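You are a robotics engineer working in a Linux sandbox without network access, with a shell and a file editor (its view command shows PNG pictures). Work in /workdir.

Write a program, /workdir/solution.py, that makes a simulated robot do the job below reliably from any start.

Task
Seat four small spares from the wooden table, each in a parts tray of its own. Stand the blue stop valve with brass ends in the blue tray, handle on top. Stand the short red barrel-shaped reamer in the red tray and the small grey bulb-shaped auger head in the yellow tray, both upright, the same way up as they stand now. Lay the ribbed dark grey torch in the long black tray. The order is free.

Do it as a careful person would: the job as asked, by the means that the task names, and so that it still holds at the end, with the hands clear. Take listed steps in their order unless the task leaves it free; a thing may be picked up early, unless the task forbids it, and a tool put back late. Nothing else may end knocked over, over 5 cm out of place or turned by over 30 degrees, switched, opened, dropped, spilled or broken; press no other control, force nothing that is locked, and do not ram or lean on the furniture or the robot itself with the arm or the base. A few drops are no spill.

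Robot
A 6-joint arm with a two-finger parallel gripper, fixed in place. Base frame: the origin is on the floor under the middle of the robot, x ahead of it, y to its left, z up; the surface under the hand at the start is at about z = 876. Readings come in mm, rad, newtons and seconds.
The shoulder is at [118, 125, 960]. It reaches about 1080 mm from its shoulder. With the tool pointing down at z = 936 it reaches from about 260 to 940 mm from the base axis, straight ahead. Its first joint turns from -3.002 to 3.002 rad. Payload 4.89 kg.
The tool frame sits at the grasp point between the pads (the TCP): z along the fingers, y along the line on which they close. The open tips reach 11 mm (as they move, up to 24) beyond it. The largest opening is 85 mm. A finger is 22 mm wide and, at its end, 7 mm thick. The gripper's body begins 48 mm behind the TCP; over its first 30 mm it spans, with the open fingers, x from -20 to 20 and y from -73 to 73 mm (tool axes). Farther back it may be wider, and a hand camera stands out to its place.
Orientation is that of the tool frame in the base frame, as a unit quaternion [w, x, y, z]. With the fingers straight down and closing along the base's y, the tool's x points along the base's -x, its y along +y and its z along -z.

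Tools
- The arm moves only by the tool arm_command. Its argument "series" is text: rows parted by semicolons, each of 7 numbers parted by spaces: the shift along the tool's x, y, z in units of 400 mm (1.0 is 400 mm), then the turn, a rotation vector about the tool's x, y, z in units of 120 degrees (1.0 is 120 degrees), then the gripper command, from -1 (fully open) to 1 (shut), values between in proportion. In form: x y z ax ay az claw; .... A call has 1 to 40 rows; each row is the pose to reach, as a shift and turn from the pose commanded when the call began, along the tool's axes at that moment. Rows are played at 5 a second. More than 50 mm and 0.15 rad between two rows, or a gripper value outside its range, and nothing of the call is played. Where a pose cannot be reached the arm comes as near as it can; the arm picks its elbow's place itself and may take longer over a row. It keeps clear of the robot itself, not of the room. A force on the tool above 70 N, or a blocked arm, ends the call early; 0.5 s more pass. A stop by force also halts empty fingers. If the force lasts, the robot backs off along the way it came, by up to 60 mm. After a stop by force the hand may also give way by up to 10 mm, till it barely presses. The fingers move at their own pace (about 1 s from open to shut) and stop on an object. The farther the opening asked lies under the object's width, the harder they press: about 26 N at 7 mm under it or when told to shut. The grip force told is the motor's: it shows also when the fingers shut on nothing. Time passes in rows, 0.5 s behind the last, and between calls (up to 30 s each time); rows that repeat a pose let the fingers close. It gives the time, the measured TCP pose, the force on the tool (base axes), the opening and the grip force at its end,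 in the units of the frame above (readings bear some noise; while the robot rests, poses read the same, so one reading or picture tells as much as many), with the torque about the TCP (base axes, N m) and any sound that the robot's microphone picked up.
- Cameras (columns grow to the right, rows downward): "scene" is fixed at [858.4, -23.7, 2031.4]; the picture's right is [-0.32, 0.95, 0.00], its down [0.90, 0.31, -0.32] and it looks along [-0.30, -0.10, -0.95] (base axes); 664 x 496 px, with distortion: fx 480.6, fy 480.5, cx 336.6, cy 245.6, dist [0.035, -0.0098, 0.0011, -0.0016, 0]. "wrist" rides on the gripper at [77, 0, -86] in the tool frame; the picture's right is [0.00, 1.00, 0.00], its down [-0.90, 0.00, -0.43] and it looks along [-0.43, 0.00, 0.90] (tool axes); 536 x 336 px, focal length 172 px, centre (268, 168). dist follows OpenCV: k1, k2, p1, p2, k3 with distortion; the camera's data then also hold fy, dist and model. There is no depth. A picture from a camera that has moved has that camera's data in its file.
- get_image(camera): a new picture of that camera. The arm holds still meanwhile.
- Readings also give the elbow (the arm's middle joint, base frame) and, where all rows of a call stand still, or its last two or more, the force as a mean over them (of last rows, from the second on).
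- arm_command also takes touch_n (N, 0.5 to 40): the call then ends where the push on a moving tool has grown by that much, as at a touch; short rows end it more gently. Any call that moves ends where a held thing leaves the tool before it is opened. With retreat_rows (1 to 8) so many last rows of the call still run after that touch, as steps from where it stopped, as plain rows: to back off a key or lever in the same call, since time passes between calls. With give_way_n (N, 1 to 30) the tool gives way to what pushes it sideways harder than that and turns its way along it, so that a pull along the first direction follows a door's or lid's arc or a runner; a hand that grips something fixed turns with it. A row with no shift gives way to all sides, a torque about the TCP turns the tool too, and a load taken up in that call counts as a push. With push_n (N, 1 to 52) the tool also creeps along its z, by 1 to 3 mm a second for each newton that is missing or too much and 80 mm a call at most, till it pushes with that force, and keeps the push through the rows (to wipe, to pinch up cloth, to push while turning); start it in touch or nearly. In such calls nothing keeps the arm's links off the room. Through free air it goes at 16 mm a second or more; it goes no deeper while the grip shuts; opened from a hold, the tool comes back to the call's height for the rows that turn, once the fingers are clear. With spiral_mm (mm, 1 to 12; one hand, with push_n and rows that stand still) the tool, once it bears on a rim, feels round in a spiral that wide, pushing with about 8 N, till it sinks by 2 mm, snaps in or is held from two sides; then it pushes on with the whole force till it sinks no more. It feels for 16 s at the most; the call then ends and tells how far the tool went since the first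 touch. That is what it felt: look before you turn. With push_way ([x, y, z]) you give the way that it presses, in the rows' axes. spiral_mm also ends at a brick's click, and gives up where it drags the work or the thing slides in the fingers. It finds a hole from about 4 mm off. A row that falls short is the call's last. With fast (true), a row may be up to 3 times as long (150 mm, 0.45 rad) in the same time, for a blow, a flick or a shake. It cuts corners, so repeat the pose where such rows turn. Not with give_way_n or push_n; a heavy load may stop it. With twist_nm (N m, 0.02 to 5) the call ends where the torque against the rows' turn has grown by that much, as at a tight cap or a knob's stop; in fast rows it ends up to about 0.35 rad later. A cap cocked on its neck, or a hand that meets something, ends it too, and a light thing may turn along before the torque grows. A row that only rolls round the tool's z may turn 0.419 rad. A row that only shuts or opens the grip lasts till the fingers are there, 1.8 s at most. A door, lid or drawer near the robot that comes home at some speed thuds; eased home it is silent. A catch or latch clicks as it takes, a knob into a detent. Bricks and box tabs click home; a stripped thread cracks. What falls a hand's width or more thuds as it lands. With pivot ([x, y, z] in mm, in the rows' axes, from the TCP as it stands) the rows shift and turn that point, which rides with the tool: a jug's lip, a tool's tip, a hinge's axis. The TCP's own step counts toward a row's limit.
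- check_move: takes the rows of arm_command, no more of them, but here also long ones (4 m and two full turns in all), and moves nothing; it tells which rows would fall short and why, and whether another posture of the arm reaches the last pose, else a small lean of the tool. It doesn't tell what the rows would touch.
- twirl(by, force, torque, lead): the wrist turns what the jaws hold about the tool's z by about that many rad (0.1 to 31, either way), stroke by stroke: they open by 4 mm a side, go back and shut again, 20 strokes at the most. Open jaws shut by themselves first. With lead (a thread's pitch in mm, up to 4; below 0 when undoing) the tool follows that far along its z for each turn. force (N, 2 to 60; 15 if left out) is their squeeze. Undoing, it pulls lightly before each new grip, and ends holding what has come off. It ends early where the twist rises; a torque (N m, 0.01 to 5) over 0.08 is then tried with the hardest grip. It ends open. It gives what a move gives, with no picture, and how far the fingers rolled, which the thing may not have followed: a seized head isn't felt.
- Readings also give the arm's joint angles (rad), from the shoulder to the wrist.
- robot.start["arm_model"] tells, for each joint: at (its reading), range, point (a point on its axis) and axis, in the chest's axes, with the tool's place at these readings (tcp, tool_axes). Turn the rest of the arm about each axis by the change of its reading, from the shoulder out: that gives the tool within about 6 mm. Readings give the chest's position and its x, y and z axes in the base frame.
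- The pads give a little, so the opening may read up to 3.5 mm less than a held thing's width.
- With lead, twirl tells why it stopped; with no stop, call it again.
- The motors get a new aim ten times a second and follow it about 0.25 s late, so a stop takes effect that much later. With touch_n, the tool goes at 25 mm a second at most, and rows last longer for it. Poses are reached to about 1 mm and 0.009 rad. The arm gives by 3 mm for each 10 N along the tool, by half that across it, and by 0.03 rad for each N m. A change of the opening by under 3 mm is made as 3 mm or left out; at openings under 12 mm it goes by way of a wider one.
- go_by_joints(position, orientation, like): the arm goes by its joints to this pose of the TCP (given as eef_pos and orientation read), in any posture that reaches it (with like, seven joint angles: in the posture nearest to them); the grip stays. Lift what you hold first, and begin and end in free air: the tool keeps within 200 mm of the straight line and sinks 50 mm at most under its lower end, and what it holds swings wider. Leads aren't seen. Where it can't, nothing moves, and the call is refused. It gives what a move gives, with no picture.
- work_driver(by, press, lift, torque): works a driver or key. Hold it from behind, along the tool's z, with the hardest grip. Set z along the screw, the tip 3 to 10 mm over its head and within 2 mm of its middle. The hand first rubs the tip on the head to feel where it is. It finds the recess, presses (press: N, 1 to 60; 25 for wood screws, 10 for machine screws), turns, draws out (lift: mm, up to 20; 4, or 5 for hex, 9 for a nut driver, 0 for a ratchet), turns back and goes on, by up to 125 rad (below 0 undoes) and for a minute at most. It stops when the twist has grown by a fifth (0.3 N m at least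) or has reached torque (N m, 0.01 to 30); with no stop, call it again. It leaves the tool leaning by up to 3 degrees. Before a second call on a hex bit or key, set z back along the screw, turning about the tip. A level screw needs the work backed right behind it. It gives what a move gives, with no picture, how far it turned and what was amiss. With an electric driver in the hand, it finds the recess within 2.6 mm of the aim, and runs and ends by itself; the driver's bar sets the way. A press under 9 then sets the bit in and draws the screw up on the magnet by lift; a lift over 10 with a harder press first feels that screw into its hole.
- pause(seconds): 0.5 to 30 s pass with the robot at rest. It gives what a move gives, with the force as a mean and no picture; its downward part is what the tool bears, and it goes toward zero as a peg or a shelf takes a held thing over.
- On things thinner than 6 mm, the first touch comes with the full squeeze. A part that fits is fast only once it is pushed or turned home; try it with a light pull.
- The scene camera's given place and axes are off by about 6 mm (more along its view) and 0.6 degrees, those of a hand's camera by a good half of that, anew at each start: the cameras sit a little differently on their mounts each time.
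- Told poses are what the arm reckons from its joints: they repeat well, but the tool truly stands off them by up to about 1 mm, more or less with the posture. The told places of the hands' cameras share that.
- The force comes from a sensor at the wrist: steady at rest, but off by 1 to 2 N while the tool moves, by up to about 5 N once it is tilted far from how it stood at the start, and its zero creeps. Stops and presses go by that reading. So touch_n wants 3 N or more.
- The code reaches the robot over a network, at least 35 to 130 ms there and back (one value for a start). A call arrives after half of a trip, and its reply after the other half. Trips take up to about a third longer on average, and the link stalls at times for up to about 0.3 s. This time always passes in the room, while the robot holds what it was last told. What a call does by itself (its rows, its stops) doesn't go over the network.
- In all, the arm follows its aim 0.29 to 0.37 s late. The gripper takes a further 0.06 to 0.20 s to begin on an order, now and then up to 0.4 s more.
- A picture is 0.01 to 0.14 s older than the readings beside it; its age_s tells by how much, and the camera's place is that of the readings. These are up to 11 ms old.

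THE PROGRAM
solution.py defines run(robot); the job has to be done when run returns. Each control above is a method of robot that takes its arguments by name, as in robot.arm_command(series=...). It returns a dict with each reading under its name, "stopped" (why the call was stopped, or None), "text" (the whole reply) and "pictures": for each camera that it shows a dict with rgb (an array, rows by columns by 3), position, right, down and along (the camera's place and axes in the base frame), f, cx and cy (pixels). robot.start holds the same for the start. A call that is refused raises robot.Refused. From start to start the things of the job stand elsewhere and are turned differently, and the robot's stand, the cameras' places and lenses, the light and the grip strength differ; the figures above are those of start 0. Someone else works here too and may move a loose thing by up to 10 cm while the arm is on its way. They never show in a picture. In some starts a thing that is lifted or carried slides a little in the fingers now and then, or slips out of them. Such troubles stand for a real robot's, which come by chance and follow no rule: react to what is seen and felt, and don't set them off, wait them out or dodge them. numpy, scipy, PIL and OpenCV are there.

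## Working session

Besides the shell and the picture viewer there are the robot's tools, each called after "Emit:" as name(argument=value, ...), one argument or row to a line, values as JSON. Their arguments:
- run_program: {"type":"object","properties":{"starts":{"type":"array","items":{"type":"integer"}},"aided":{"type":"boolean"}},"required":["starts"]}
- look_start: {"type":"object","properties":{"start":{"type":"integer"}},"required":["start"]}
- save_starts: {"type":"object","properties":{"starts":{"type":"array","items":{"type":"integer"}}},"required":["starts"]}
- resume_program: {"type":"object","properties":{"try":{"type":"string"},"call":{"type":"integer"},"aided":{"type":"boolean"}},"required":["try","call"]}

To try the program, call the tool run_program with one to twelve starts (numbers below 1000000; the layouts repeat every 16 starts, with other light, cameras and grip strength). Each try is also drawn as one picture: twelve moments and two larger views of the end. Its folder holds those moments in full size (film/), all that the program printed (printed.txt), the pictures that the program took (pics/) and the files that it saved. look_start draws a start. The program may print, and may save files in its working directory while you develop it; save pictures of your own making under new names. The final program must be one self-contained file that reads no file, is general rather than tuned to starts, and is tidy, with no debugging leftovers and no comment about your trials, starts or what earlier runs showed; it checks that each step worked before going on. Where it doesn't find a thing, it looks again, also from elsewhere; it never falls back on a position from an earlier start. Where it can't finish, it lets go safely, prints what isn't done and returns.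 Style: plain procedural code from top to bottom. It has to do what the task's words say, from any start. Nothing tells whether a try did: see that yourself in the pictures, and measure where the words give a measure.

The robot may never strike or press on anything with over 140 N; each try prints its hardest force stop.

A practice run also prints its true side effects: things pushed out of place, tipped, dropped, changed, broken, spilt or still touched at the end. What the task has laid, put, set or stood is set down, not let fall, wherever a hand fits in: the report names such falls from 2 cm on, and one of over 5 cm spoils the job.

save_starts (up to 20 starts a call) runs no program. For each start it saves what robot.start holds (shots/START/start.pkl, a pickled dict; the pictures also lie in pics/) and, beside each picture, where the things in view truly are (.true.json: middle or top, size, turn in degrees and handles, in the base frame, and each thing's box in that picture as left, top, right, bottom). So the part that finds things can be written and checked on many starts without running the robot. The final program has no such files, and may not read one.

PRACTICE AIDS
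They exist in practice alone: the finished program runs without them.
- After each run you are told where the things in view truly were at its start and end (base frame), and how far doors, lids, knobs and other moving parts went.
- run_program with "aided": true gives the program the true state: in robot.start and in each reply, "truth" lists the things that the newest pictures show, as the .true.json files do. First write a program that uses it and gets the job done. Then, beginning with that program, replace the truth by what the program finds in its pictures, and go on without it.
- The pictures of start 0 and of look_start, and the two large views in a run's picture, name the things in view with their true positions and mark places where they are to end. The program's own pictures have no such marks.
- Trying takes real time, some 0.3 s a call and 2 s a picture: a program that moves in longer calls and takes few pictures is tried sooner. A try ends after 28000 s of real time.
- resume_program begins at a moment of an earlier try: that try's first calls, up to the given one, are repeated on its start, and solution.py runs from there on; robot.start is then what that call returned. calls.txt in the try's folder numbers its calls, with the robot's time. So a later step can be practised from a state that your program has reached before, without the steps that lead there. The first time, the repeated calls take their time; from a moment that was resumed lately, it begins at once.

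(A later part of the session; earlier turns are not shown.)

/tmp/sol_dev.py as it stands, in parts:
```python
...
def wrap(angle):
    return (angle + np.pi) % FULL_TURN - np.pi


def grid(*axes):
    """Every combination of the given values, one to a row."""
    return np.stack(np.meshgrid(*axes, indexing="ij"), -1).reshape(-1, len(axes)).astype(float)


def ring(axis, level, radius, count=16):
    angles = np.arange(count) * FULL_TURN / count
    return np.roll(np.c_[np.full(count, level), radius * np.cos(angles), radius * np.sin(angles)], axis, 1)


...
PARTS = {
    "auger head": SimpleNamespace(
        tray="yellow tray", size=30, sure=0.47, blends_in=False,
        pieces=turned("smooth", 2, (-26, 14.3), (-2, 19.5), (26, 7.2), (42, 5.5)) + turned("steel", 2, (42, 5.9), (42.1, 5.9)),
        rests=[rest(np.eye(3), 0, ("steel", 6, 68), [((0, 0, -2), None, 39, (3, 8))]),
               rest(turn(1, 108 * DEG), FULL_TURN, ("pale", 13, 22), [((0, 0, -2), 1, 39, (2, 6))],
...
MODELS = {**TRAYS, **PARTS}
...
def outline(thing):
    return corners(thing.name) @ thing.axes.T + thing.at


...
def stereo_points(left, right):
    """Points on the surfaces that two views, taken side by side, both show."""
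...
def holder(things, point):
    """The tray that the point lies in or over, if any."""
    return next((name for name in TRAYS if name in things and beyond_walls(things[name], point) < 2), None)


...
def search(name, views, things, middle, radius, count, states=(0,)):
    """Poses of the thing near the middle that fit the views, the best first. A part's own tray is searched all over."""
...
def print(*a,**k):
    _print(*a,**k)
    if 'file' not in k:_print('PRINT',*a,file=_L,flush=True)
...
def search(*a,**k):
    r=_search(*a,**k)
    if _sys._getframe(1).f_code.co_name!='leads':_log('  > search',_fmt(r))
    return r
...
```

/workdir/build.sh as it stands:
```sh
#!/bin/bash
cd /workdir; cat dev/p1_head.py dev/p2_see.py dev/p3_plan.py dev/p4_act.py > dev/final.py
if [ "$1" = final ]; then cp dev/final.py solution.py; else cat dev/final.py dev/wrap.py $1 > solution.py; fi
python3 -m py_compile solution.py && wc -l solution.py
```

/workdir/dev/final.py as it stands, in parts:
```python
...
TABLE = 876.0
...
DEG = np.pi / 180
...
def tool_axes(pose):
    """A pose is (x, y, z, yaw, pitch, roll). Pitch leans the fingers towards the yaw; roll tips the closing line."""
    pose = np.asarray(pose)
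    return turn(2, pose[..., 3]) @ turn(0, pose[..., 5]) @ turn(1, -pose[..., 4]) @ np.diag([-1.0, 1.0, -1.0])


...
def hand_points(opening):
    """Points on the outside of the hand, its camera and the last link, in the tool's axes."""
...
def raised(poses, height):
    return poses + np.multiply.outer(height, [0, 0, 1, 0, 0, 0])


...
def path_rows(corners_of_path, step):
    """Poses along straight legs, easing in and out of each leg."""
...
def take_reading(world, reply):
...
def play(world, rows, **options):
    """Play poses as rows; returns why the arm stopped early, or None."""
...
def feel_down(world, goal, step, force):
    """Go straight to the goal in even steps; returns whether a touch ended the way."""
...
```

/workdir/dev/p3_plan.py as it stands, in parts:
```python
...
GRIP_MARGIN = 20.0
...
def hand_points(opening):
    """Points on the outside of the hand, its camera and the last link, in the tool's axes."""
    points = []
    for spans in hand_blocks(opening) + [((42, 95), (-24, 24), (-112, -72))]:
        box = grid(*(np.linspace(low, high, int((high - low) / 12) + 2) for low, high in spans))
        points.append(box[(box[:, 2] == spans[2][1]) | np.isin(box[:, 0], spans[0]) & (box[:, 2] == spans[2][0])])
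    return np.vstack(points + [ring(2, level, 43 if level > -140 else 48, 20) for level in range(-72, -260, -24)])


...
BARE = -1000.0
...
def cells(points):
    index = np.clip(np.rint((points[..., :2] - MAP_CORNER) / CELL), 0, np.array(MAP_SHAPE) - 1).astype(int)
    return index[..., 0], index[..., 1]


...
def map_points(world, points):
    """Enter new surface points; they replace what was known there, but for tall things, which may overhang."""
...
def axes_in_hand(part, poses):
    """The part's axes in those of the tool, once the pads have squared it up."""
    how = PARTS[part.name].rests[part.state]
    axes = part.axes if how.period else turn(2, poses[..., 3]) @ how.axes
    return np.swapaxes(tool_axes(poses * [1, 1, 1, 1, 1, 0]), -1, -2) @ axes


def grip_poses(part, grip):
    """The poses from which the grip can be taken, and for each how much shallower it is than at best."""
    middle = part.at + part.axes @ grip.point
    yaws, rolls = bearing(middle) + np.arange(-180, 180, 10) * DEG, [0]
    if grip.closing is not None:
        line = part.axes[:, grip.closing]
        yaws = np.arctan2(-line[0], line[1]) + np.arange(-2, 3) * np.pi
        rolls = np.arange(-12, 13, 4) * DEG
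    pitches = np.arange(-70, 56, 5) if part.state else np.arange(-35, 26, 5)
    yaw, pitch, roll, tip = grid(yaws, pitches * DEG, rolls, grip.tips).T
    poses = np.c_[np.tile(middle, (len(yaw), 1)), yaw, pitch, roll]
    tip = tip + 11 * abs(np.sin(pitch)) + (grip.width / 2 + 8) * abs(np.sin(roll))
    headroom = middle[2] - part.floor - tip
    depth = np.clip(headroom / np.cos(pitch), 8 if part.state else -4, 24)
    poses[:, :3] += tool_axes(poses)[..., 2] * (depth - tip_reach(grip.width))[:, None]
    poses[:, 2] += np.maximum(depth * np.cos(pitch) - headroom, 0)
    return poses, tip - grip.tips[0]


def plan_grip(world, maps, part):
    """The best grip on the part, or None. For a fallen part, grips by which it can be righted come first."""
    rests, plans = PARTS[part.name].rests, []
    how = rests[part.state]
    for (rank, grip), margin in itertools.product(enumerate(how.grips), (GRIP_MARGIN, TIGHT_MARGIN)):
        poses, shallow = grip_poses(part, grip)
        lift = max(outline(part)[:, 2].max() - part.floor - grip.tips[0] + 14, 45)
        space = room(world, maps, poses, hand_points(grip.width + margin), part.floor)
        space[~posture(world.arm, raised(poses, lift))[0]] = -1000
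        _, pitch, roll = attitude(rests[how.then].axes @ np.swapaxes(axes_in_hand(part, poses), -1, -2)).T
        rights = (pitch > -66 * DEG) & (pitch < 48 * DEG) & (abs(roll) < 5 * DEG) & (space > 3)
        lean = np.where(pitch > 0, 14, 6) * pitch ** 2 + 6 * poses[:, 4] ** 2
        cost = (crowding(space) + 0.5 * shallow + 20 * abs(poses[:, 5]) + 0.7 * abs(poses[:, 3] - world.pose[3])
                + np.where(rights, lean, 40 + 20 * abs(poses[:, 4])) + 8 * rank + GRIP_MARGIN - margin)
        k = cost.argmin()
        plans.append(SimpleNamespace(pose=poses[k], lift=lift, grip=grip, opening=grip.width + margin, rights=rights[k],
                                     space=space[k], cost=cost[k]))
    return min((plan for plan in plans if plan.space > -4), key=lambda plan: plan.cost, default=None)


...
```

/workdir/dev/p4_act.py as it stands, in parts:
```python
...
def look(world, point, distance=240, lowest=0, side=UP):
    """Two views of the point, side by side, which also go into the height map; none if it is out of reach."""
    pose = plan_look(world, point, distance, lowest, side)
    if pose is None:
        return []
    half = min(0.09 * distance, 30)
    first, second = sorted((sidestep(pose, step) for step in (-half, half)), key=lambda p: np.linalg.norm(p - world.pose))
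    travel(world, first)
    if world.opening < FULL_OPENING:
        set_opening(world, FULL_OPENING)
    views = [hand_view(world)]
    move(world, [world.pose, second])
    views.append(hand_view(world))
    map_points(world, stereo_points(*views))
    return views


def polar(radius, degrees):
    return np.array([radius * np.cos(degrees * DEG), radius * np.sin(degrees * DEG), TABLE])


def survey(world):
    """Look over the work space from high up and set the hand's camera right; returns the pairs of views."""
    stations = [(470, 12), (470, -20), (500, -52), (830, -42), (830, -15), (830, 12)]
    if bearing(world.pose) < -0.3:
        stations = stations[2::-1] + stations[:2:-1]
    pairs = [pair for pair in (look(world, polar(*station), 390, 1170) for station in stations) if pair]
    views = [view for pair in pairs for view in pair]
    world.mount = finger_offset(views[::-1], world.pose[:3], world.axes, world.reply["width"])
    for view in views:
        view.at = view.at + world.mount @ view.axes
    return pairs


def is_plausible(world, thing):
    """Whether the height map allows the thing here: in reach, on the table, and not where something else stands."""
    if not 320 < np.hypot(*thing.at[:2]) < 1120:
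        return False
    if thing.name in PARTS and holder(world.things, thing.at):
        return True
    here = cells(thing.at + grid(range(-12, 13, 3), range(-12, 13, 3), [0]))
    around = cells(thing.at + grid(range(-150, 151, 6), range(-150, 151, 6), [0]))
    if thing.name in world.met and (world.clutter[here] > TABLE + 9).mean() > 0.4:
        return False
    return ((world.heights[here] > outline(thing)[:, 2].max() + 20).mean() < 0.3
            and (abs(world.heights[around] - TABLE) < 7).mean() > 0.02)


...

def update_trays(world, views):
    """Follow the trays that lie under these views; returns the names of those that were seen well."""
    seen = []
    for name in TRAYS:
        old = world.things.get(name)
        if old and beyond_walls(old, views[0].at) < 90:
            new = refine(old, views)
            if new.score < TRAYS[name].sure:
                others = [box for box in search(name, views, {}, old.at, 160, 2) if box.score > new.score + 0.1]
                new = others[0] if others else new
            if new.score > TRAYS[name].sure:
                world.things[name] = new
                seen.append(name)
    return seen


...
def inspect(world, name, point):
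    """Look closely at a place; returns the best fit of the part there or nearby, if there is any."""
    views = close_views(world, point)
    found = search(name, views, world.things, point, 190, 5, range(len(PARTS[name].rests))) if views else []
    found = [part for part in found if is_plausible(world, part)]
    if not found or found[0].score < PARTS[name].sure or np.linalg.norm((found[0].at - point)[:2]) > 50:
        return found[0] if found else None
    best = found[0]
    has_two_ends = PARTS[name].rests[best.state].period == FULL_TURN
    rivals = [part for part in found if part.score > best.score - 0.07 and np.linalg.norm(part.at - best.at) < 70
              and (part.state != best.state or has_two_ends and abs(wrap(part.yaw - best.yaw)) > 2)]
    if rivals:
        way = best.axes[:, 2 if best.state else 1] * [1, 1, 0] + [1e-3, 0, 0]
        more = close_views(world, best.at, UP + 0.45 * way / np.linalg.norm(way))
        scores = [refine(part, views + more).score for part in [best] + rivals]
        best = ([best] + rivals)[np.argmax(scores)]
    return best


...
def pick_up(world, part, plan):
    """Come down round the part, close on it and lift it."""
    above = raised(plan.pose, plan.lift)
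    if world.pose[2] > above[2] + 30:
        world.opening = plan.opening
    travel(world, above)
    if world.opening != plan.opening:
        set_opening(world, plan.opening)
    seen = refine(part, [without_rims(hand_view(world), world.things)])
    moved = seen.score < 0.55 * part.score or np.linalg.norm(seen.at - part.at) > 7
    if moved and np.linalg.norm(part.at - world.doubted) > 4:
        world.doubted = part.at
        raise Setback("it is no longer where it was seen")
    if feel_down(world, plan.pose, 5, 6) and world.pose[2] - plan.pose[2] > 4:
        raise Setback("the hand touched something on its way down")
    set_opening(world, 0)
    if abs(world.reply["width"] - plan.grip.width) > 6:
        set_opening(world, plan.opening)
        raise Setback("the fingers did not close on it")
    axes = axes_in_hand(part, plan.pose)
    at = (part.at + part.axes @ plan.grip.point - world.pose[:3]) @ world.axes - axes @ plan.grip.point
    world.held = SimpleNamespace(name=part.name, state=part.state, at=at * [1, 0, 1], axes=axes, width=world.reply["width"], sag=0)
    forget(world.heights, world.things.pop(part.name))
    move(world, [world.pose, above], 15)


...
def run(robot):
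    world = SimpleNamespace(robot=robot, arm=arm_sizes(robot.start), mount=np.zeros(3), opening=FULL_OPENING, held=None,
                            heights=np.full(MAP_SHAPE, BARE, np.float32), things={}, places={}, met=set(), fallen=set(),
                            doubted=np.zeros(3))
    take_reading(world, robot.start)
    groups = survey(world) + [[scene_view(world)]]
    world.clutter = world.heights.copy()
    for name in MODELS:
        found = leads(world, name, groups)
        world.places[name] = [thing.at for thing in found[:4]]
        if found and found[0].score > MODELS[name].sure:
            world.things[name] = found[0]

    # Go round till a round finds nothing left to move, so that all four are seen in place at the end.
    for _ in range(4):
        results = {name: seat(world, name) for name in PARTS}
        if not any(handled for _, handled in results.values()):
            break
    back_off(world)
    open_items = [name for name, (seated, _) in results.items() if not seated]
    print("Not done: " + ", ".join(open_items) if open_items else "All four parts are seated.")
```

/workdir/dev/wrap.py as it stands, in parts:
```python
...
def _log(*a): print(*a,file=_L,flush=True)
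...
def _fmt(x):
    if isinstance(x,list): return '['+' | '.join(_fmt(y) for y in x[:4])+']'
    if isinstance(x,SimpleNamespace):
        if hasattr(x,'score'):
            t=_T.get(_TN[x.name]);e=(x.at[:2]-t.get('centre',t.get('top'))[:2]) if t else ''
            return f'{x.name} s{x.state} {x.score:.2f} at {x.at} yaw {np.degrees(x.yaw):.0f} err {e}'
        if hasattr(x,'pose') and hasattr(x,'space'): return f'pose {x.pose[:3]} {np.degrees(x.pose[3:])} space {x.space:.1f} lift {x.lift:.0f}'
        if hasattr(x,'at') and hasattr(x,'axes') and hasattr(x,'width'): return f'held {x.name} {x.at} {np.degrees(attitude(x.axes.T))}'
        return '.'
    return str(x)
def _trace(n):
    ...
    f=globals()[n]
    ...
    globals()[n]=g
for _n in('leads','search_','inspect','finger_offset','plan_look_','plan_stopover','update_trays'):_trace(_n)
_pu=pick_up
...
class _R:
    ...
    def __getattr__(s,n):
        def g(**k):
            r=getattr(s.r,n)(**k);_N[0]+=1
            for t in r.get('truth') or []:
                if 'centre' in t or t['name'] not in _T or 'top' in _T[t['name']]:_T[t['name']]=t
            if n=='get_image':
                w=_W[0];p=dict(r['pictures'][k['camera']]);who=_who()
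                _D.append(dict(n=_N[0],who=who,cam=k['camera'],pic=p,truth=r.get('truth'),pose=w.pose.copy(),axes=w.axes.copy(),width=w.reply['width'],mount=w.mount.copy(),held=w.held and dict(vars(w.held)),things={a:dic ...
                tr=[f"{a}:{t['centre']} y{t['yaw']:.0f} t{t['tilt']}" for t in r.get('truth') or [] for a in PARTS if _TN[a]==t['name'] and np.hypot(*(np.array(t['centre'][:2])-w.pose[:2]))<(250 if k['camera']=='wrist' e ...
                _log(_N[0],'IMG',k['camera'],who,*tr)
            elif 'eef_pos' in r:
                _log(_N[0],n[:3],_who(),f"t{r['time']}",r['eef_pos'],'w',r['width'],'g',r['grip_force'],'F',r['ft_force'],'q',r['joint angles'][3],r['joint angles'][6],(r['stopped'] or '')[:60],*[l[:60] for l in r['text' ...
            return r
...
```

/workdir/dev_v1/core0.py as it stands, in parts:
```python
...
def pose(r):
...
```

Emit:
resume_program(
  try="011_start1",
  call=48,
)

```text
start 1: the program ran to its end; ended at 125 s after 15 calls; force stops 0; side effects: spare bulb head tipped; small wrench is still touched; picture: runs/012_start1/film.png
truly, at the start (base frame, mm): blue stop valve middle [893.0, -7.0, 908.0], turned 167.0 degrees; 25 mm weld cap bin top [420.0, -130.0, 880.0], turned -90.0 degrees; hand reamer middle [910.0, 215.0, 901.0], turned -56.0 degrees; 25 mm weld bend bin top [420.0, 110.0, 880.0], turned -90.0 degrees; auger head middle [604.0, -14.0, 910.0], turned -58.0 degrees; 15 mm brass cap bin top [670.0, -370.0, 880.0], turned -90.0 degrees; inspection torch middle [713.0, -588.0, 895.0], turned -130.0 degrees; black accessory tray top [430.0, -450.0, 912.0], turned -90.0 degrees; twenty-five mm weld bend bin middle [420.0, 110.0, 926.0], turned -90.0 degrees; twenty-five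 mm weld cap bin middle [420.0, -130.0, 926.0], turned -90.0 degrees; leaflet middle [645.0, 155.0, 876.0], its own corners [[569.0, 32.0, 876.0], [729.0, 38.0, 876.0], [721.0, 278.0, 876.0], [561.0, 272.0, 876.0]], 100% lying open; pipe wrench middle [787.0, 149.0, 887.0], turned -82.0 degrees; pipe wrench hook jaw middle [809.0, 39.0, 887.0], slid to 0.0 (shut -18.0, open 20.0); strap wrench middle [795.0, -121.0, 890.0], turned -94.0 degrees
truly, at the end (base frame, mm): blue stop valve middle [893.0, -7.0, 908.0], turned 167.0 degrees; 25 mm weld cap bin top [420.0, -130.0, 880.0], turned -90.0 degrees; hand reamer middle [910.0, 215.0, 901.0], turned -56.0 degrees; auger head middle [674.0, 7.0, 892.0], turned -65.0 degrees; 15 mm brass cap bin top [670.0, -370.0, 880.0], turned -90.0 degrees; inspection torch middle [713.0, -588.0, 895.0], turned -130.0 degrees; black accessory tray top [430.0, -450.0, 912.0], turned -90.0 degrees; pipe wrench hook jaw middle [810.0, 39.0, 887.0], slid to 0.0 (shut -18.0, open 20.0); leaflet middle [645.0, 155.0, 876.0], its own corners [[569.0, 32.0, 876.0], [729.0, 38.0, 876.0], [721.0, 278.0, 876.0], [561.0, 272.0, 876.0]], 100% lying open; pipe wrench middle [787.0, 149.0, 887.0], turned -82.0 degrees; strap wrench middle [795.0, -121.0, 890.0], turned -94.0 degrees; twenty-five mm weld bend bin middle [420.0, 110.0, 926.0], turned -90.0 degrees; twenty-five mm weld cap bin middle [420.0, -130.0, 926.0], turned -90.0 degrees; aluminium pipe wrench middle [1014.0, 26.0, 891.0], turned 82.0 degrees; hand tube bender middle [910.0, -297.0, 890.0], turned -102.0 degrees; fifteen mm brass cap bin middle [670.0, -370.0, 926.0], turned -90.0 degrees
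truly, parts that move: pipe wrench hook jaw slides from -18 (shut) to 20 (open) mm: 0 at the start, 0 to 0 on the way, 0 at the end; stop valve knob turns from 0 (shut) to 90 (open) degrees: -0 at the start, -0 to -0 on the way, -0 at the end; drain gun trigger slides from 0 (shut) to 5 (open) mm: -0 at the start, -0 to -0 on the way, -0 at the end; drain gun drum turns from 0 (shut) to 360 (open) degrees: -0 at the start, -0 to -0 on the way, -0 at the end; battery tester test key slides from 0 (shut) to 5 (open) mm: -0 at the start, -0 to -0 on the way, -0 at the end; steel tool box right latch turns from 0 (shut) to 170 (open) degrees: 170 at the start, 170 to 170 on the way, 170 at the end; hand tube bender arm turns from 0 (shut) to 170 (open) degrees: 0 at the start, 0 to 0 on the way, 0 at the end; black listening case right latch turns from 0 (shut) to 170 (open) degrees: 170 at the start, 170 to 170 on the way, 170 at the end
[679.1   9.4 954.2] [ 14.85 -65.11   0.22]
[678.8, 9.5, 929.8] [0.7, -1.5, 1.8] [0.11, -0.18, -0.18] None
[678.6, 9.6, 915.7] [0.3, -1.3, 2.1] [0.09, -0.25, -0.15] None
[679.9, 8.8, 909.3] [0.7, -1.6, 1.7] [0.11, -0.17, -0.18] None
[678.8, 9.5, 907.2] [0.8, -1.5, 1.6] [0.08, -0.15, -0.2] None
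[678.9, 9.4, 905.7] [-0.9, -1.7, 5.9] [0.23, -0.56, -0.12] None
[679.7, 9.4, 903.9] [-6.0, -2.1, 15.3] [0.56, -1.46, 0.06] None
[679.9, 9.3, 902.6] [-8.8, -2.3, 26.2] [1.0, -2.57, 0.13] None
```

```bash
cd /workdir && cat dev/final.py > solution.py; cat >> solution.py <<'E'

def run(robot):
    w=SimpleNamespace(robot=robot,opening=40.0,held=None)
    take_reading(w,robot.start);np.set_printoptions(precision=1,suppress=True)
    play(w,path_rows([w.pose,raised(w.pose,120)],30))
    pts=hand_points(40)
    for x,y,yaw,pitch in ((615,-205,62,-60),(615,-205,62,-70),(615,-205,62,-77),(615,-205,62,-84),(650,-90,50,45),(650,-90,50,55),(650,-90,50,62)):
        g=np.array([x,y,1080,yaw*DEG,pitch*DEG,0])
        play(w,path_rows([w.pose,np.r_[w.pose[:2],1080,w.pose[3:]],g],30))
        low=(pts@tool_axes(g).T)[:,2];k=low.argmin();z0=TABLE-low[k]
        g[2]=z0+40;play(w,path_rows([w.pose,g],15),touch_n=6);a=robot.pause(seconds=0.5)
        g[2]=z0-22;s=feel_down(w,g,2,4);z1=w.pose[2]
        play(w,path_rows([w.pose,raised(w.pose,-3.5)],1));b=robot.pause(seconds=0.5);take_reading(w,b)
        F=np.array(b['ft_force'])-a['ft_force'];T=(np.array(b['torque'])-a['torque'])*1000;rz=TABLE-w.pose[2]
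        r=np.array([(rz*F[0]-T[1])/F[2],(T[0]+rz*F[1])/F[2],rz])
        print(pitch,np.degrees(w.pose[4]).round(1),'model',round(z0,1),pts[k],'touch',s,round(z1,1),round(w.pose[2],1),F,'at',r@w.axes)
    play(w,path_rows([w.pose,raised(w.pose,120)],30))
E
```

```text
(no output)
```

Emit:
resume_program(
  try="011_start1",
  call=48,
)

```text
start 1: the program ran to its end; ended at 248 s after 44 calls; force stops 0; side effects: spare bulb head tipped; picture: runs/013_start1/film.png
truly, at the start (base frame, mm): blue stop valve middle [893.0, -7.0, 908.0], turned 167.0 degrees; 25 mm weld cap bin top [420.0, -130.0, 880.0], turned -90.0 degrees; hand reamer middle [910.0, 215.0, 901.0], turned -56.0 degrees; 25 mm weld bend bin top [420.0, 110.0, 880.0], turned -90.0 degrees; auger head middle [604.0, -14.0, 910.0], turned -58.0 degrees; 15 mm brass cap bin top [670.0, -370.0, 880.0], turned -90.0 degrees; inspection torch middle [713.0, -588.0, 895.0], turned -130.0 degrees; black accessory tray top [430.0, -450.0, 912.0], turned -90.0 degrees; twenty-five mm weld bend bin middle [420.0, 110.0, 926.0], turned -90.0 degrees; twenty-five mm weld cap bin middle [420.0, -130.0, 926.0], turned -90.0 degrees; leaflet middle [645.0, 155.0, 876.0], its own corners [[569.0, 32.0, 876.0], [729.0, 38.0, 876.0], [721.0, 278.0, 876.0], [561.0, 272.0, 876.0]], 100% lying open; pipe wrench middle [787.0, 149.0, 887.0], turned -82.0 degrees; pipe wrench hook jaw middle [809.0, 39.0, 887.0], slid to 0.0 (shut -18.0, open 20.0); strap wrench middle [795.0, -121.0, 890.0], turned -94.0 degrees
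truly, at the end (base frame, mm): blue stop valve middle [893.0, -7.0, 908.0], turned 167.0 degrees; 25 mm weld cap bin top [422.0, -130.0, 880.0], turned -90.0 degrees; hand reamer middle [910.0, 215.0, 901.0], turned -56.0 degrees; 25 mm weld bend bin top [420.0, 110.0, 880.0], turned -90.0 degrees; auger head middle [674.0, 7.0, 892.0], turned -65.0 degrees; 15 mm brass cap bin top [670.0, -370.0, 880.0], turned -90.0 degrees; inspection torch middle [713.0, -588.0, 895.0], turned -130.0 degrees; black accessory tray top [430.0, -450.0, 912.0], turned -90.0 degrees; strap wrench middle [795.0, -121.0, 890.0], turned -94.0 degrees; pipe wrench hook jaw middle [809.0, 39.0, 887.0], slid to 0.0 (shut -18.0, open 20.0); twenty-five mm weld cap bin middle [422.0, -130.0, 926.0], turned -90.0 degrees; stop valve knob middle [893.0, -7.0, 954.0], turned to -0.0 degrees (shut 0.0, open 90.0); leaflet middle [645.0, 155.0, 876.0], its own corners [[569.0, 32.0, 876.0], [729.0, 38.0, 876.0], [721.0, 278.0, 876.0], [561.0, 272.0, 876.0]], 100% lying open; pipe wrench middle [787.0, 149.0, 887.0], turned -82.0 degrees; fifteen mm brass cap bin middle [670.0, -370.0, 926.0], turned -90.0 degrees; twenty-five mm weld bend bin middle [420.0, 110.0, 926.0], turned -90.0 degrees
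truly, parts that move: pipe wrench hook jaw slides from -18 (shut) to 20 (open) mm: 0 at the start, 0 to 0 on the way, 0 at the end; hand tube bender arm turns from 0 (shut) to 170 (open) degrees: 0 at the start, 0 to 0 on the way, 0 at the end; stop valve knob turns from 0 (shut) to 90 (open) degrees: -0 at the start, -0 to -0 on the way, -0 at the end
-60 -60.4 model 896.9 [-11.   20.   22.8] touch True 896.7 896.6 [-1.9  0.1  8.8] at [-13.2  10.5  18.5]
-70 -69.4 model 894.1 [-11.   20.   22.8] touch True 897.4 896.3 [-2.5 -1.5  5.4] at [-53.6 -15.1 -84.8]
-77 -76.3 model 901.7 [-43.   0. -72.] touch True 909.0 908.0 [-1.  -1.5  5.2] at [-51.3   9.9 -75.6]
-84 -83.2 model 911.2 [-43.   0. -72.] touch True 920.1 918.9 [-3.3 -3.1  7.4] at [-53.1  11.9 -83.4]
45 45.1 model 899.9 [11.  20.  22.8] touch True 899.6 899.5 [-0.5  0.9  7.7] at [13.5  8.6 19.8]
55 54.5 model 912.5 [ 95. -24. -72.] touch True 899.5 898.0 [0.2 1.4 5. ] at [ 67.   16.  -56.1]
62 62.0 model 926.1 [ 95. -24. -72.] touch True 915.7 916.7 [ 0.5  0.6 -0.9] at [ 42.4 -10.    7.7]
```

```bash
cd /workdir && python3 - <<'E'
def sub(p,a,b):
    s=open(p).read();assert s.count(a)==1,(p,a,s.count(a));open(p,'w').write(s.replace(a,b))
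P3='dev/p3_plan.py';P4='dev/p4_act.py'
sub(P3,'(-112, -72))]:','(-112, -82))]:')
sub(P3,'[ring(2, level, 43 if level > -140 else 48, 20) for level in range(-72, -260, -24)])','[ring(2, -70, 43, 20)] + [ring(2, level, 55, 24) for level in range(-82, -260, -24)])')
sub(P3,'''        rolls = np.arange(-12, 13, 4) * DEG
''','''        rolls = np.array([-24, -18, -12, -8, -4, 0, 4, 8, 12, 18, 24] if part.state else [-12, -8, -4, 0, 4, 8, 12]) * DEG
''')
sub(P3,'(pitch < 48 * DEG)','(pitch < 51 * DEG)')
sub(P3,'''+ 8 * rank + GRIP_MARGIN - margin)
''','''+ 8 * rank + GRIP_MARGIN - margin)
        for failed in world.failed:
            if np.linalg.norm(failed.pose[:3] - part.at) < 60:
                cost += 25 * (space < failed.space + 3) + 25 * (abs(poses[:, 3:] - failed.pose[3:]).sum(1) < 12 * DEG)
''')
sub(P4,'''    map_points(world, stereo_points(*views))
    return views
''','''    views[0].points = stereo_points(*views)
    map_points(world, views[0].points)
    return views
''')
sub(P4,'''        view.at = view.at + world.mount @ view.axes
    return pairs
''','''        view.at = view.at + world.mount @ view.axes
    world.heights[:] = BARE
    for view, _ in pairs:
        map_points(world, view.points + world.mount @ view.axes)
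    world.clutter = world.heights.copy()
    return pairs
''')
sub(P4,'''    world.clutter = world.heights.copy()
    for name in MODELS:''','''    for name in MODELS:''')
s=open(P4).read();i=s.index('def is_plausible');j=s.index('def update_trays')
s=s[:i]+'''def weighed(world, things, fresh):
    """The things that the height map allows, the likeliest first. `fresh`: the map is as new as their views."""
    allowed = []
    for thing in things:
        here = cells(thing.at + grid(range(-12, 13, 3), range(-12, 13, 3), [0]))
        around = cells(thing.at + grid(range(-150, 151, 6), range(-150, 151, 6), [0]))
        heights = world.heights[here] - TABLE
        if not (thing.name in PARTS and holder(world.things, thing.at)):
            on_table = (abs(world.heights[around] - TABLE) < 7).mean() > 0.02 and 320 < np.hypot(*thing.at[:2]) < 1120
            if not on_table or (heights > np.ptp(outline(thing)[:, 2]) + 20).mean() > 0.3:
                continue
            taken = thing.name in world.met and (world.clutter[here] > TABLE + 12).mean() > 0.4
            if taken or fresh and (abs(heights) < 7).mean() > 0.6:
                thing.score -= 0.15
            elif fresh and (heights > 12).mean() > 0.4 and (world.clutter[here] > TABLE + 12).mean() < 0.2:
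                thing.score += 0.1
        allowed.append(thing)
    return sorted(allowed, key=lambda thing: -thing.score)


def leads(world, name, groups, states=(0,)):
    """The likely poses of the thing in groups of views from high up, the best first."""
    found = []
    for views in groups:
        middle, radius = (views[0].at, 330) if views[0].at[2] < TABLE + 600 else (polar(650, -12), 700)
        found += search(name, views, world.things if name in PARTS else {}, middle, radius, 5 if name in PARTS else 2, states)
    distinct = []
    for thing in weighed(world, found, fresh=False):
        if all(np.linalg.norm(thing.at - other.at) > 40 for other in distinct):
            distinct.append(thing)
    return distinct


'''+s[j:]
open(P4,'w').write(s)
sub(P4,'    found = [part for part in found if is_plausible(world, part)]\n','    found = weighed(world, found, fresh=True)\n')
sub(P4,'''    if feel_down(world, plan.pose, 5, 6) and''','''    world.failed.append(plan)
    if feel_down(world, plan.pose, 5, 6) and''')
sub(P4,'''    axes = axes_in_hand(part, plan.pose)
''','''    world.failed.clear()
    axes = axes_in_hand(part, plan.pose)
''')
sub(P4,'doubted=np.zeros(3))','doubted=np.zeros(3), failed=[])')
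E
cat dev/x_drop.py | head -40
```

```text
def _run(robot):
    world = SimpleNamespace(robot=robot, arm=arm_sizes(robot.start), mount=np.zeros(3), opening=FULL_OPENING, held=None,
                            heights=np.full(MAP_SHAPE, BARE, np.float32), things={}, leads={}, lost=None)
    take_reading(world, robot.start)
    rng=np.random.default_rng(int(abs(robot.start['eef_pos'][0]*10)))
    groups = survey(world) + [[scene_view(world)]]
    find_trays(world, groups)
    def true(n): return np.array(_T[_TN[n]]['centre'])
    for name in PARTS:
        world.leads[name] = leads(world, name, groups)
        world.things[name] = world.leads[name][0]
    for name in ('auger head','valve','reamer','torch'):
        for k in range(4):
            try:
                world.leads[name]=[SimpleNamespace(at=true(name))]
                part=locate(world,name);src=part.at.copy()
                pick_up(world,part)
                box=world.things[PARTS[name].tray]
                plan = plan_set_down(world, obstacles(world), world.held, tray_spots(box), 0, TABLE + TRAYS[box.name].floor, box.name)
                c=np.array(_T[_TN[box.name]].get('top',_T[_TN[box.name]].get('centre')))
                d=(src-c)[:2];half=np.array([104,154]) if name=='torch' else np.array([97,97])
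                p=c[:2]+d/np.max(abs(d)/half)+d/np.linalg.norm(d)*rng.uniform(-1,1)*{'auger head':14,'valve':25,'reamer':24,'torch':35}[name]
                g=raised(plan.pose,plan.lift);g[:2]=p
                travel(world,g)
                w=world.held.width;world.held=None
                set_opening(world,w+14)
                move(world,[world.pose,raised(world.pose,20)])
                hand_view(world);scene_view(world)
                t=_T[_TN[name]];_print(name,'from',(p-c[:2]).round(),'->',(true(name)-c*[1,1,0]).round(),'tilt',t['tilt'])
                look(world,np.r_[p,896]);look(world,true(name))
                break
            except Setback as e:
                world.lost=None;hand_view(world);scene_view(world)
                _print(name,e,true(name),_T[_TN[name]]['tilt'])
                try: move(world,[world.pose,raised(world.pose,20)])
                except Setback: pass
```

```bash
cd /workdir && cat > dev/x_stress.py <<'E'

# ---- dev: forced drops while carrying
_play=play;_DR={};_RNG=[None]
_MAXD={'auger head':2,'valve':2,'reamer':2,'torch':1}
def play(world,rows,**o):
    if _RNG[0] is None:_RNG[0]=np.random.default_rng(int(abs(world.robot.start['pictures']['wrist']['rgb'][::7,::7].sum())))
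    rng=_RNG[0];h=world.held
    if h and not o and _sys._getframe(2).f_code.co_name=='travel' and 6<len(rows)<38 and _DR.get(h.name,0)<_MAXD[h.name] and rng.random()<(0.9 if not h.state else 0.2):
        _DR[h.name]=_DR.get(h.name,0)+1
        k=int(rng.integers(2,len(rows)));ch=np.vstack([rows,rows[-1],rows[-1],rows[-1]])[:k+3]
        sh=(ch[:,:3]-world.pose[:3])@world.axes/400;tu=Rotation.from_matrix(world.axes.T@tool_axes(ch)).as_rotvec()/(120*DEG)
        claw=np.where(np.arange(len(ch))>=k-1,1-2*(h.width+7)/85,1)
        take_reading(world,world.robot.arm_command(series='; '.join(' '.join(f'{v:.5f}' for v in r) for r in np.c_[sh,tu,claw])))
        _log('DROP',h.name,k,len(rows),rows[k][:3])
        _play(world,world.pose[None])
        return 'the held thing left the tool'
    return _play(world,rows,**o)
E
python3 - <<'E'
p='/workdir/dev/wrap.py';s=open(p).read()
s=s.replace("""e=(x.at[:2]-t.get('centre',t.get('top'))[:2]) if t else ''
""","""e=(x.at[:2]-t.get('centre',t.get('top'))[:2]) if t else ''
            if t and x.name in PARTS: e=f"{e} z{t['centre'][2]:.0f} t{t['tilt']}"
""")
s=s.replace("for _n in('leads','search_','inspect','finger_offset','plan_look_','plan_stopover','update_trays'):_trace(_n)","for _n in('leads','inspect','finger_offset','update_trays'):_trace(_n)")
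s=s.replace("'F',r['ft_force'],'q',r['joint angles'][3],r['joint angles'][6],","'F',r['ft_force'],")
open(p,'w').write(s)
E
cat > dev/ls.sh <<'E'
#!/bin/bash
for r in "$@"; do echo "== $r"; grep -e '> inspect' -e '> grip' -e '> set' -e PRINT -e DROP -e '^cpu' /workdir/runs/$r/log.txt | sed -e 's/inspect auger head auger head/auger/; s/inspect \([a-z]*\) \1/\1/; s/^  > //; s/  */ /g; s/\[ /[/g; s/\.[0-9]\?\([] ]\)/\1/g; s/lift [0-9]* //; s/pose //; s/auger head/auger/; s/rights/r/' | cut -c1-120 | awk '{ if ($0==p) n++; else {if(n)print "  x" n+1; n=0; print}; p=$0}'; done
E
chmod +x dev/ls.sh; ./build.sh dev/x_stress.py
```

```text
1281 solution.py
```

Emit:
run_program(
  starts=[3,5,6],
  aided=true,
)

```text
start 3: the program ran to its end; ended at 503 s after 195 calls; force stops 0; side effects: blue stop valve tipped; blue stop valve was dropped, not set down; spare bulb head was dropped, not set down; hand lamp was dropped, not set down; blue stop valve was let fall 13 cm into its place; auger head was let fall 19 cm into its place; picture: runs/014_start3/film.png
truly, at the start (base frame, mm): blue stop valve middle [882.0, 23.0, 908.0], turned 68.0 degrees; 25 mm weld cap bin top [420.0, -130.0, 880.0], turned -90.0 degrees; hand reamer middle [922.0, 146.0, 901.0], turned 1.0 degrees; 25 mm weld bend bin top [420.0, 110.0, 880.0], turned -90.0 degrees; auger head middle [699.0, -153.0, 910.0], turned -174.0 degrees; 15 mm brass cap bin top [670.0, -370.0, 880.0], turned -90.0 degrees; inspection torch middle [713.0, -588.0, 895.0], turned -130.0 degrees; black accessory tray top [430.0, -450.0, 912.0], turned -90.0 degrees; twenty-five mm weld cap bin middle [420.0, -130.0, 926.0], turned -90.0 degrees; strap wrench middle [795.0, -121.0, 890.0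], turned -94.0 degrees; fifteen mm brass cap bin middle [670.0, -370.0, 926.0], turned -90.0 degrees; twenty-five mm weld bend bin middle [420.0, 110.0, 926.0], turned -90.0 degrees; stop valve knob middle [882.0, 23.0, 954.0], turned to -0.0 degrees (shut 0.0, open 90.0); pipe wrench hook jaw middle [809.0, 39.0, 887.0], slid to 0.0 (shut -18.0, open 20.0); leaflet middle [645.0, 155.0, 876.0], its own corners [[569.0, 32.0, 876.0], [729.0, 38.0, 876.0], [721.0, 278.0, 876.0], [561.0, 272.0, 876.0]], 100% lying open; pipe wrench middle [787.0, 149.0, 887.0], turned -82.0 degrees
truly, at the end (base frame, mm): blue stop valve middle [398.0, -79.0, 901.0], turned 67.0 degrees; 25 mm weld cap bin top [420.0, -127.0, 880.0], turned -90.0 degrees; hand reamer middle [411.0, 114.0, 905.0], turned -19.0 degrees; 25 mm weld bend bin top [420.0, 110.0, 880.0], turned -90.0 degrees; auger head middle [669.0, -359.0, 914.0], turned -130.0 degrees; 15 mm brass cap bin top [670.0, -371.0, 880.0], turned -90.0 degrees; inspection torch middle [434.0, -447.0, 931.0], turned -126.0 degrees; black accessory tray top [430.0, -450.0, 912.0], turned -90.0 degrees; black accessory tray middle [430.0, -450.0, 918.0], turned -90.0 degrees; fifteen mm brass cap bin middle [670.0, -371.0, 926.0], turned -90.0 degrees; coiled test lead middle [623.0, -674.0, 878.0]; battery tester test key middle [627.0, -785.0, 943.0], slid to -0.0 (shut 0.0, open 5.0); drain gun trigger middle [813.0, -635.0, 976.0], slid to -0.0 (shut 0.0, open 5.0); twenty-five mm weld cap bin middle [420.0, -127.0, 926.0], turned -90.0 degrees; battery tester middle [645.0, -840.0, 906.0], turned -98.0 degrees
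truly, parts that move: stop valve knob turns from 0 (shut) to 90 (open) degrees: -0 at the start, -0 to -0 on the way, 0 at the end; pipe wrench hook jaw slides from -18 (shut) to 20 (open) mm: 0 at the start, 0 to 0 on the way, 0 at the end; drain gun trigger slides from 0 (shut) to 5 (open) mm: -0 at the start, -0 to -0 on the way, -0 at the end; drain gun drum turns from 0 (shut) to 360 (open) degrees: -0 at the start, -0 to -0 on the way, -0 at the end; battery tester test key slides from 0 (shut) to 5 (open) mm: -0 at the start, -0 to -0 on the way, -0 at the end; steel tool box right latch turns from 0 (shut) to 170 (open) degrees: 170 at the start, 170 to 170 on the way, 170 at the end; hand tube bender arm turns from 0 (shut) to 170 (open) degrees: 0 at the start, 0 to 0 on the way, 0 at the end; black listening case right latch turns from 0 (shut) to 170 (open) degrees: 170 at the start, 170 to 170 on the way, 170 at the end
auger head: it slipped out of the fingers
auger head: it slipped out of the fingers
valve: it slipped out of the fingers
valve: there is no room for the fingers
torch: it slipped out of the fingers
valve: there is no room for the fingers
Not done: valve

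start 5: the program ran to its end; ended at 1001 s after 423 calls; force stops 0; side effects: spare bulb head was dropped, not set down; spout reamer was dropped, not set down; picture: runs/014_start5/film.png
truly, at the start (base frame, mm): blue stop valve middle [908.0, -19.0, 908.0], turned -70.0 degrees; 25 mm weld cap bin top [420.0, -80.0, 880.0], turned -90.0 degrees; hand reamer middle [885.0, 159.0, 901.0], turned 93.0 degrees; 25 mm weld bend bin top [420.0, 160.0, 880.0], turned -90.0 degrees; auger head middle [671.0, 17.0, 910.0], turned 23.0 degrees; 15 mm brass cap bin top [670.0, -320.0, 880.0], turned -90.0 degrees; inspection torch middle [713.0, -538.0, 895.0], turned -130.0 degrees; black accessory tray top [430.0, -400.0, 912.0], turned -90.0 degrees; twenty-five mm weld cap bin middle [420.0, -80.0, 926.0], turned -90.0 degrees; fifteen mm brass cap bin middle [670.0, -320.0, 926.0], turned -90.0 degrees; black accessory tray middle [430.0, -400.0, 918.0], turned -90.0 degrees; strap wrench middle [795.0, -71.0, 890.0], turned -94.0 degrees
truly, at the end (base frame, mm): blue stop valve middle [390.0, -49.0, 912.0], turned -137.0 degrees; 25 mm weld cap bin top [420.0, -80.0, 880.0], turned -90.0 degrees; hand reamer middle [428.0, 172.0, 905.0], turned 141.0 degrees; 25 mm weld bend bin top [420.0, 160.0, 880.0], turned -90.0 degrees; auger head middle [679.0, -308.0, 914.0], turned -155.0 degrees; 15 mm brass cap bin top [670.0, -319.0, 880.0], turned -90.0 degrees; inspection torch middle [415.0, -398.0, 931.0], turned -110.0 degrees; black accessory tray top [430.0, -400.0, 912.0], turned -90.0 degrees; black accessory tray middle [430.0, -400.0, 918.0], turned -90.0 degrees; coiled test lead middle [623.0, -624.0, 878.0]; fifteen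 mm brass cap bin middle [670.0, -319.0, 926.0], turned -90.0 degrees; battery tester test key middle [627.0, -735.0, 943.0], slid to -0.0 (shut 0.0, open 5.0); drain gun trigger middle [813.0, -585.0, 976.0], slid to -0.0 (shut 0.0, open 5.0); twenty-five mm weld cap bin middle [420.0, -80.0, 926.0], turned -90.0 degrees; stop valve knob middle [390.0, -49.0, 958.0], turned to 0.7 degrees (shut 0.0, open 90.0)
truly, parts that move: pipe wrench hook jaw slides from -18 (shut) to 20 (open) mm: 0 at the start, 0 to 0.6 on the way, 0.6 at the end; stop valve knob turns from 0 (shut) to 90 (open) degrees: 0 at the start, 0 to 1.1 on the way, 0.7 at the end; black listening case right latch turns from 0 (shut) to 170 (open) degrees: 170 at the start, 170 to 170 on the way, 170 at the end; aluminium pipe wrench hook jaw slides from -24 (shut) to 28 (open) mm: 0 at the start, 0 to 0 on the way, 0 at the end; hand tube bender arm turns from 0 (shut) to 170 (open) degrees: 0 at the start, 0 to 0 on the way, 0 at the end; drain gun drum turns from 0 (shut) to 360 (open) degrees: -0 at the start, -0 to -0 on the way, -0 at the end; drain gun trigger slides from 0 (shut) to 5 (open) mm: -0 at the start, -0 to -0 on the way, -0 at the end; battery tester test key slides from 0 (shut) to 5 (open) mm: -0 at the start, -0 to -0 on the way, -0 at the end
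auger head: it slipped out of the fingers
auger head: it slipped out of the fingers
auger head: it is no longer where it was seen
valve: it slipped out of the fingers
reamer: it slipped out of the fingers
reamer: it slipped out of the fingers
torch: it slipped out of the fingers
All four parts are seated.

start 6: the program did not end by itself; ended at 3427 s after 1377 calls; force stops 0; side effects: spout reamer tipped; blue stop valve tipped; blue stop valve was dropped, not set down; spout reamer was dropped, not set down; spare bulb head was dropped, not set down; blue stop valve was let fall 11 cm into its place; picture: runs/014_start6/film.png
truly, at the start (base frame, mm): blue stop valve middle [887.0, -19.0, 908.0], turned -127.0 degrees; 25 mm weld cap bin top [420.0, -130.0, 880.0], turned -90.0 degrees; hand reamer middle [872.0, 89.0, 901.0], turned -139.0 degrees; 25 mm weld bend bin top [420.0, 110.0, 880.0], turned -90.0 degrees; auger head middle [582.0, -135.0, 910.0], turned -128.0 degrees; 15 mm brass cap bin top [670.0, -370.0, 880.0], turned -90.0 degrees; inspection torch middle [713.0, -588.0, 895.0], turned -130.0 degrees; black accessory tray top [430.0, -450.0, 912.0], turned -90.0 degrees; twenty-five mm weld cap bin middle [420.0, -130.0, 926.0], turned -90.0 degrees; twenty-five mm weld bend bin middle [420.0, 110.0, 926.0], turned -90.0 degrees
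truly, at the end (base frame, mm): blue stop valve middle [351.0, -76.0, 920.0], turned 22.0 degrees; 25 mm weld cap bin top [418.0, -126.0, 880.0], turned -91.0 degrees; hand reamer middle [412.0, 93.0, 905.0], turned -38.0 degrees; auger head middle [675.0, -349.0, 914.0], turned -140.0 degrees; inspection torch middle [431.0, -449.0, 931.0], turned -127.0 degrees; black accessory tray top [430.0, -450.0, 912.0], turned -90.0 degrees; twenty-five mm weld bend bin middle [420.0, 110.0, 926.0], turned -90.0 degrees; stop valve knob middle [357.0, -120.0, 904.0], turned to 2.6 degrees (shut 0.0, open 90.0); twenty-five mm weld cap bin middle [418.0, -126.0, 926.0], turned -91.0 degrees; leaflet middle [645.0, 155.0, 876.0], its own corners [[569.0, 32.0, 876.0], [729.0, 38.0, 876.0], [721.0, 278.0, 876.0], [561.0, 272.0, 876.0]], 100% lying open; battery pack middle [480.0, 466.0, 970.0], turned -104.0 degrees; pipe wrench middle [787.0, 149.0, 887.0], turned -82.0 degrees; pipe wrench hook jaw middle [809.0, 39.0, 887.0], slid to 0.0 (shut -18.0, open 20.0)
truly, parts that move: pipe wrench hook jaw slides from -18 (shut) to 20 (open) mm: 0 at the start, 0 to 0 on the way, 0 at the end; stop valve knob turns from 0 (shut) to 90 (open) degrees: 0 at the start, 0 to 2.6 on the way, 2.6 at the end; drain gun trigger slides from 0 (shut) to 5 (open) mm: -0 at the start, -0 to -0 on the way, -0 at the end; drain gun drum turns from 0 (shut) to 360 (open) degrees: -0 at the start, -0 to -0 on the way, -0 at the end; battery tester test key slides from 0 (shut) to 5 (open) mm: -0 at the start, -0 to -0 on the way, -0 at the end; steel tool box right latch turns from 0 (shut) to 170 (open) degrees: 170 at the start, 170 to 170 on the way, 170 at the end; hand tube bender arm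 turns from 0 (shut) to 170 (open) degrees: 0 at the start, 0 to 0 on the way, 0 at the end; black listening case right latch turns from 0 (shut) to 170 (open) degrees: 170 at the start, 170 to 170 on the way, 170 at the end
he hand touched something on its way down
valve: it or its tray was not found
reamer: it slipped out of the fingers
reamer: it is no longer where it was seen
reamer: it is no longer where it was seen
reamer: the fingers did not close on it
reamer: the hand touched something on its way down
reamer: it is no longer where it was seen
reamer: the hand touched something on its way down
reamer: the hand touched something on its way down
reamer: the hand touched something on its way down
reamer: it is no longer where it was seen
reamer: the hand touched something on its way down
reamer: the hand touched something on its way down
reamer: it is no longer where it was seen
reamer: it is no longer where it was seen
valve: it or its tray was not found
reamer: it is no longer where it was seen
reamer: it is no longer where it was seen
reamer: it is no longer where it was seen
reamer: it is no longer where it was seen
reamer: it is no longer where it was seen
reamer: the fingers did not close on it
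reamer: it is no longer where it was seen
reamer: the hand touched something on its way down
reamer: it is no longer where it was seen
reamer: the hand touched something on its way down
reamer: the hand touched something on its way down
reamer: it is no longer where it was seen
reamer: it is no longer where it was seen
reamer: it is no longer where it was seen
valve: it or its tray was not found
reamer: it is no longer where it was seen
reamer: it is no longer where it was seen
reamer: it is no longer where it was seen
reamer: the hand touched something on its way down
reamer: it is no longer where it was seen
reamer: the hand touched something on its way down
reamer: the hand touched something on its way down
reamer: the hand touched something on its way down
reamer: it is no longer where it was seen
reamer: it is no longer where it was seen
reamer: the hand touched something on its way down
reamer: the hand touched something on its way down
reamer: the hand touched something on its way down
reamer: the hand touched something on its way down
valve: it or its tray was not found
reamer: it is no longer where it was seen
reamer: the hand touched something on its way down
reamer: the hand touched something on its way down
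reamer: it is no longer where it was seen
reamer: it is no longer where it was seen
reamer: it is no longer where it was seen
reamer: it is no longer where it was seen
reamer: the hand touched something on its way down
reamer: it is no longer where it was seen
```

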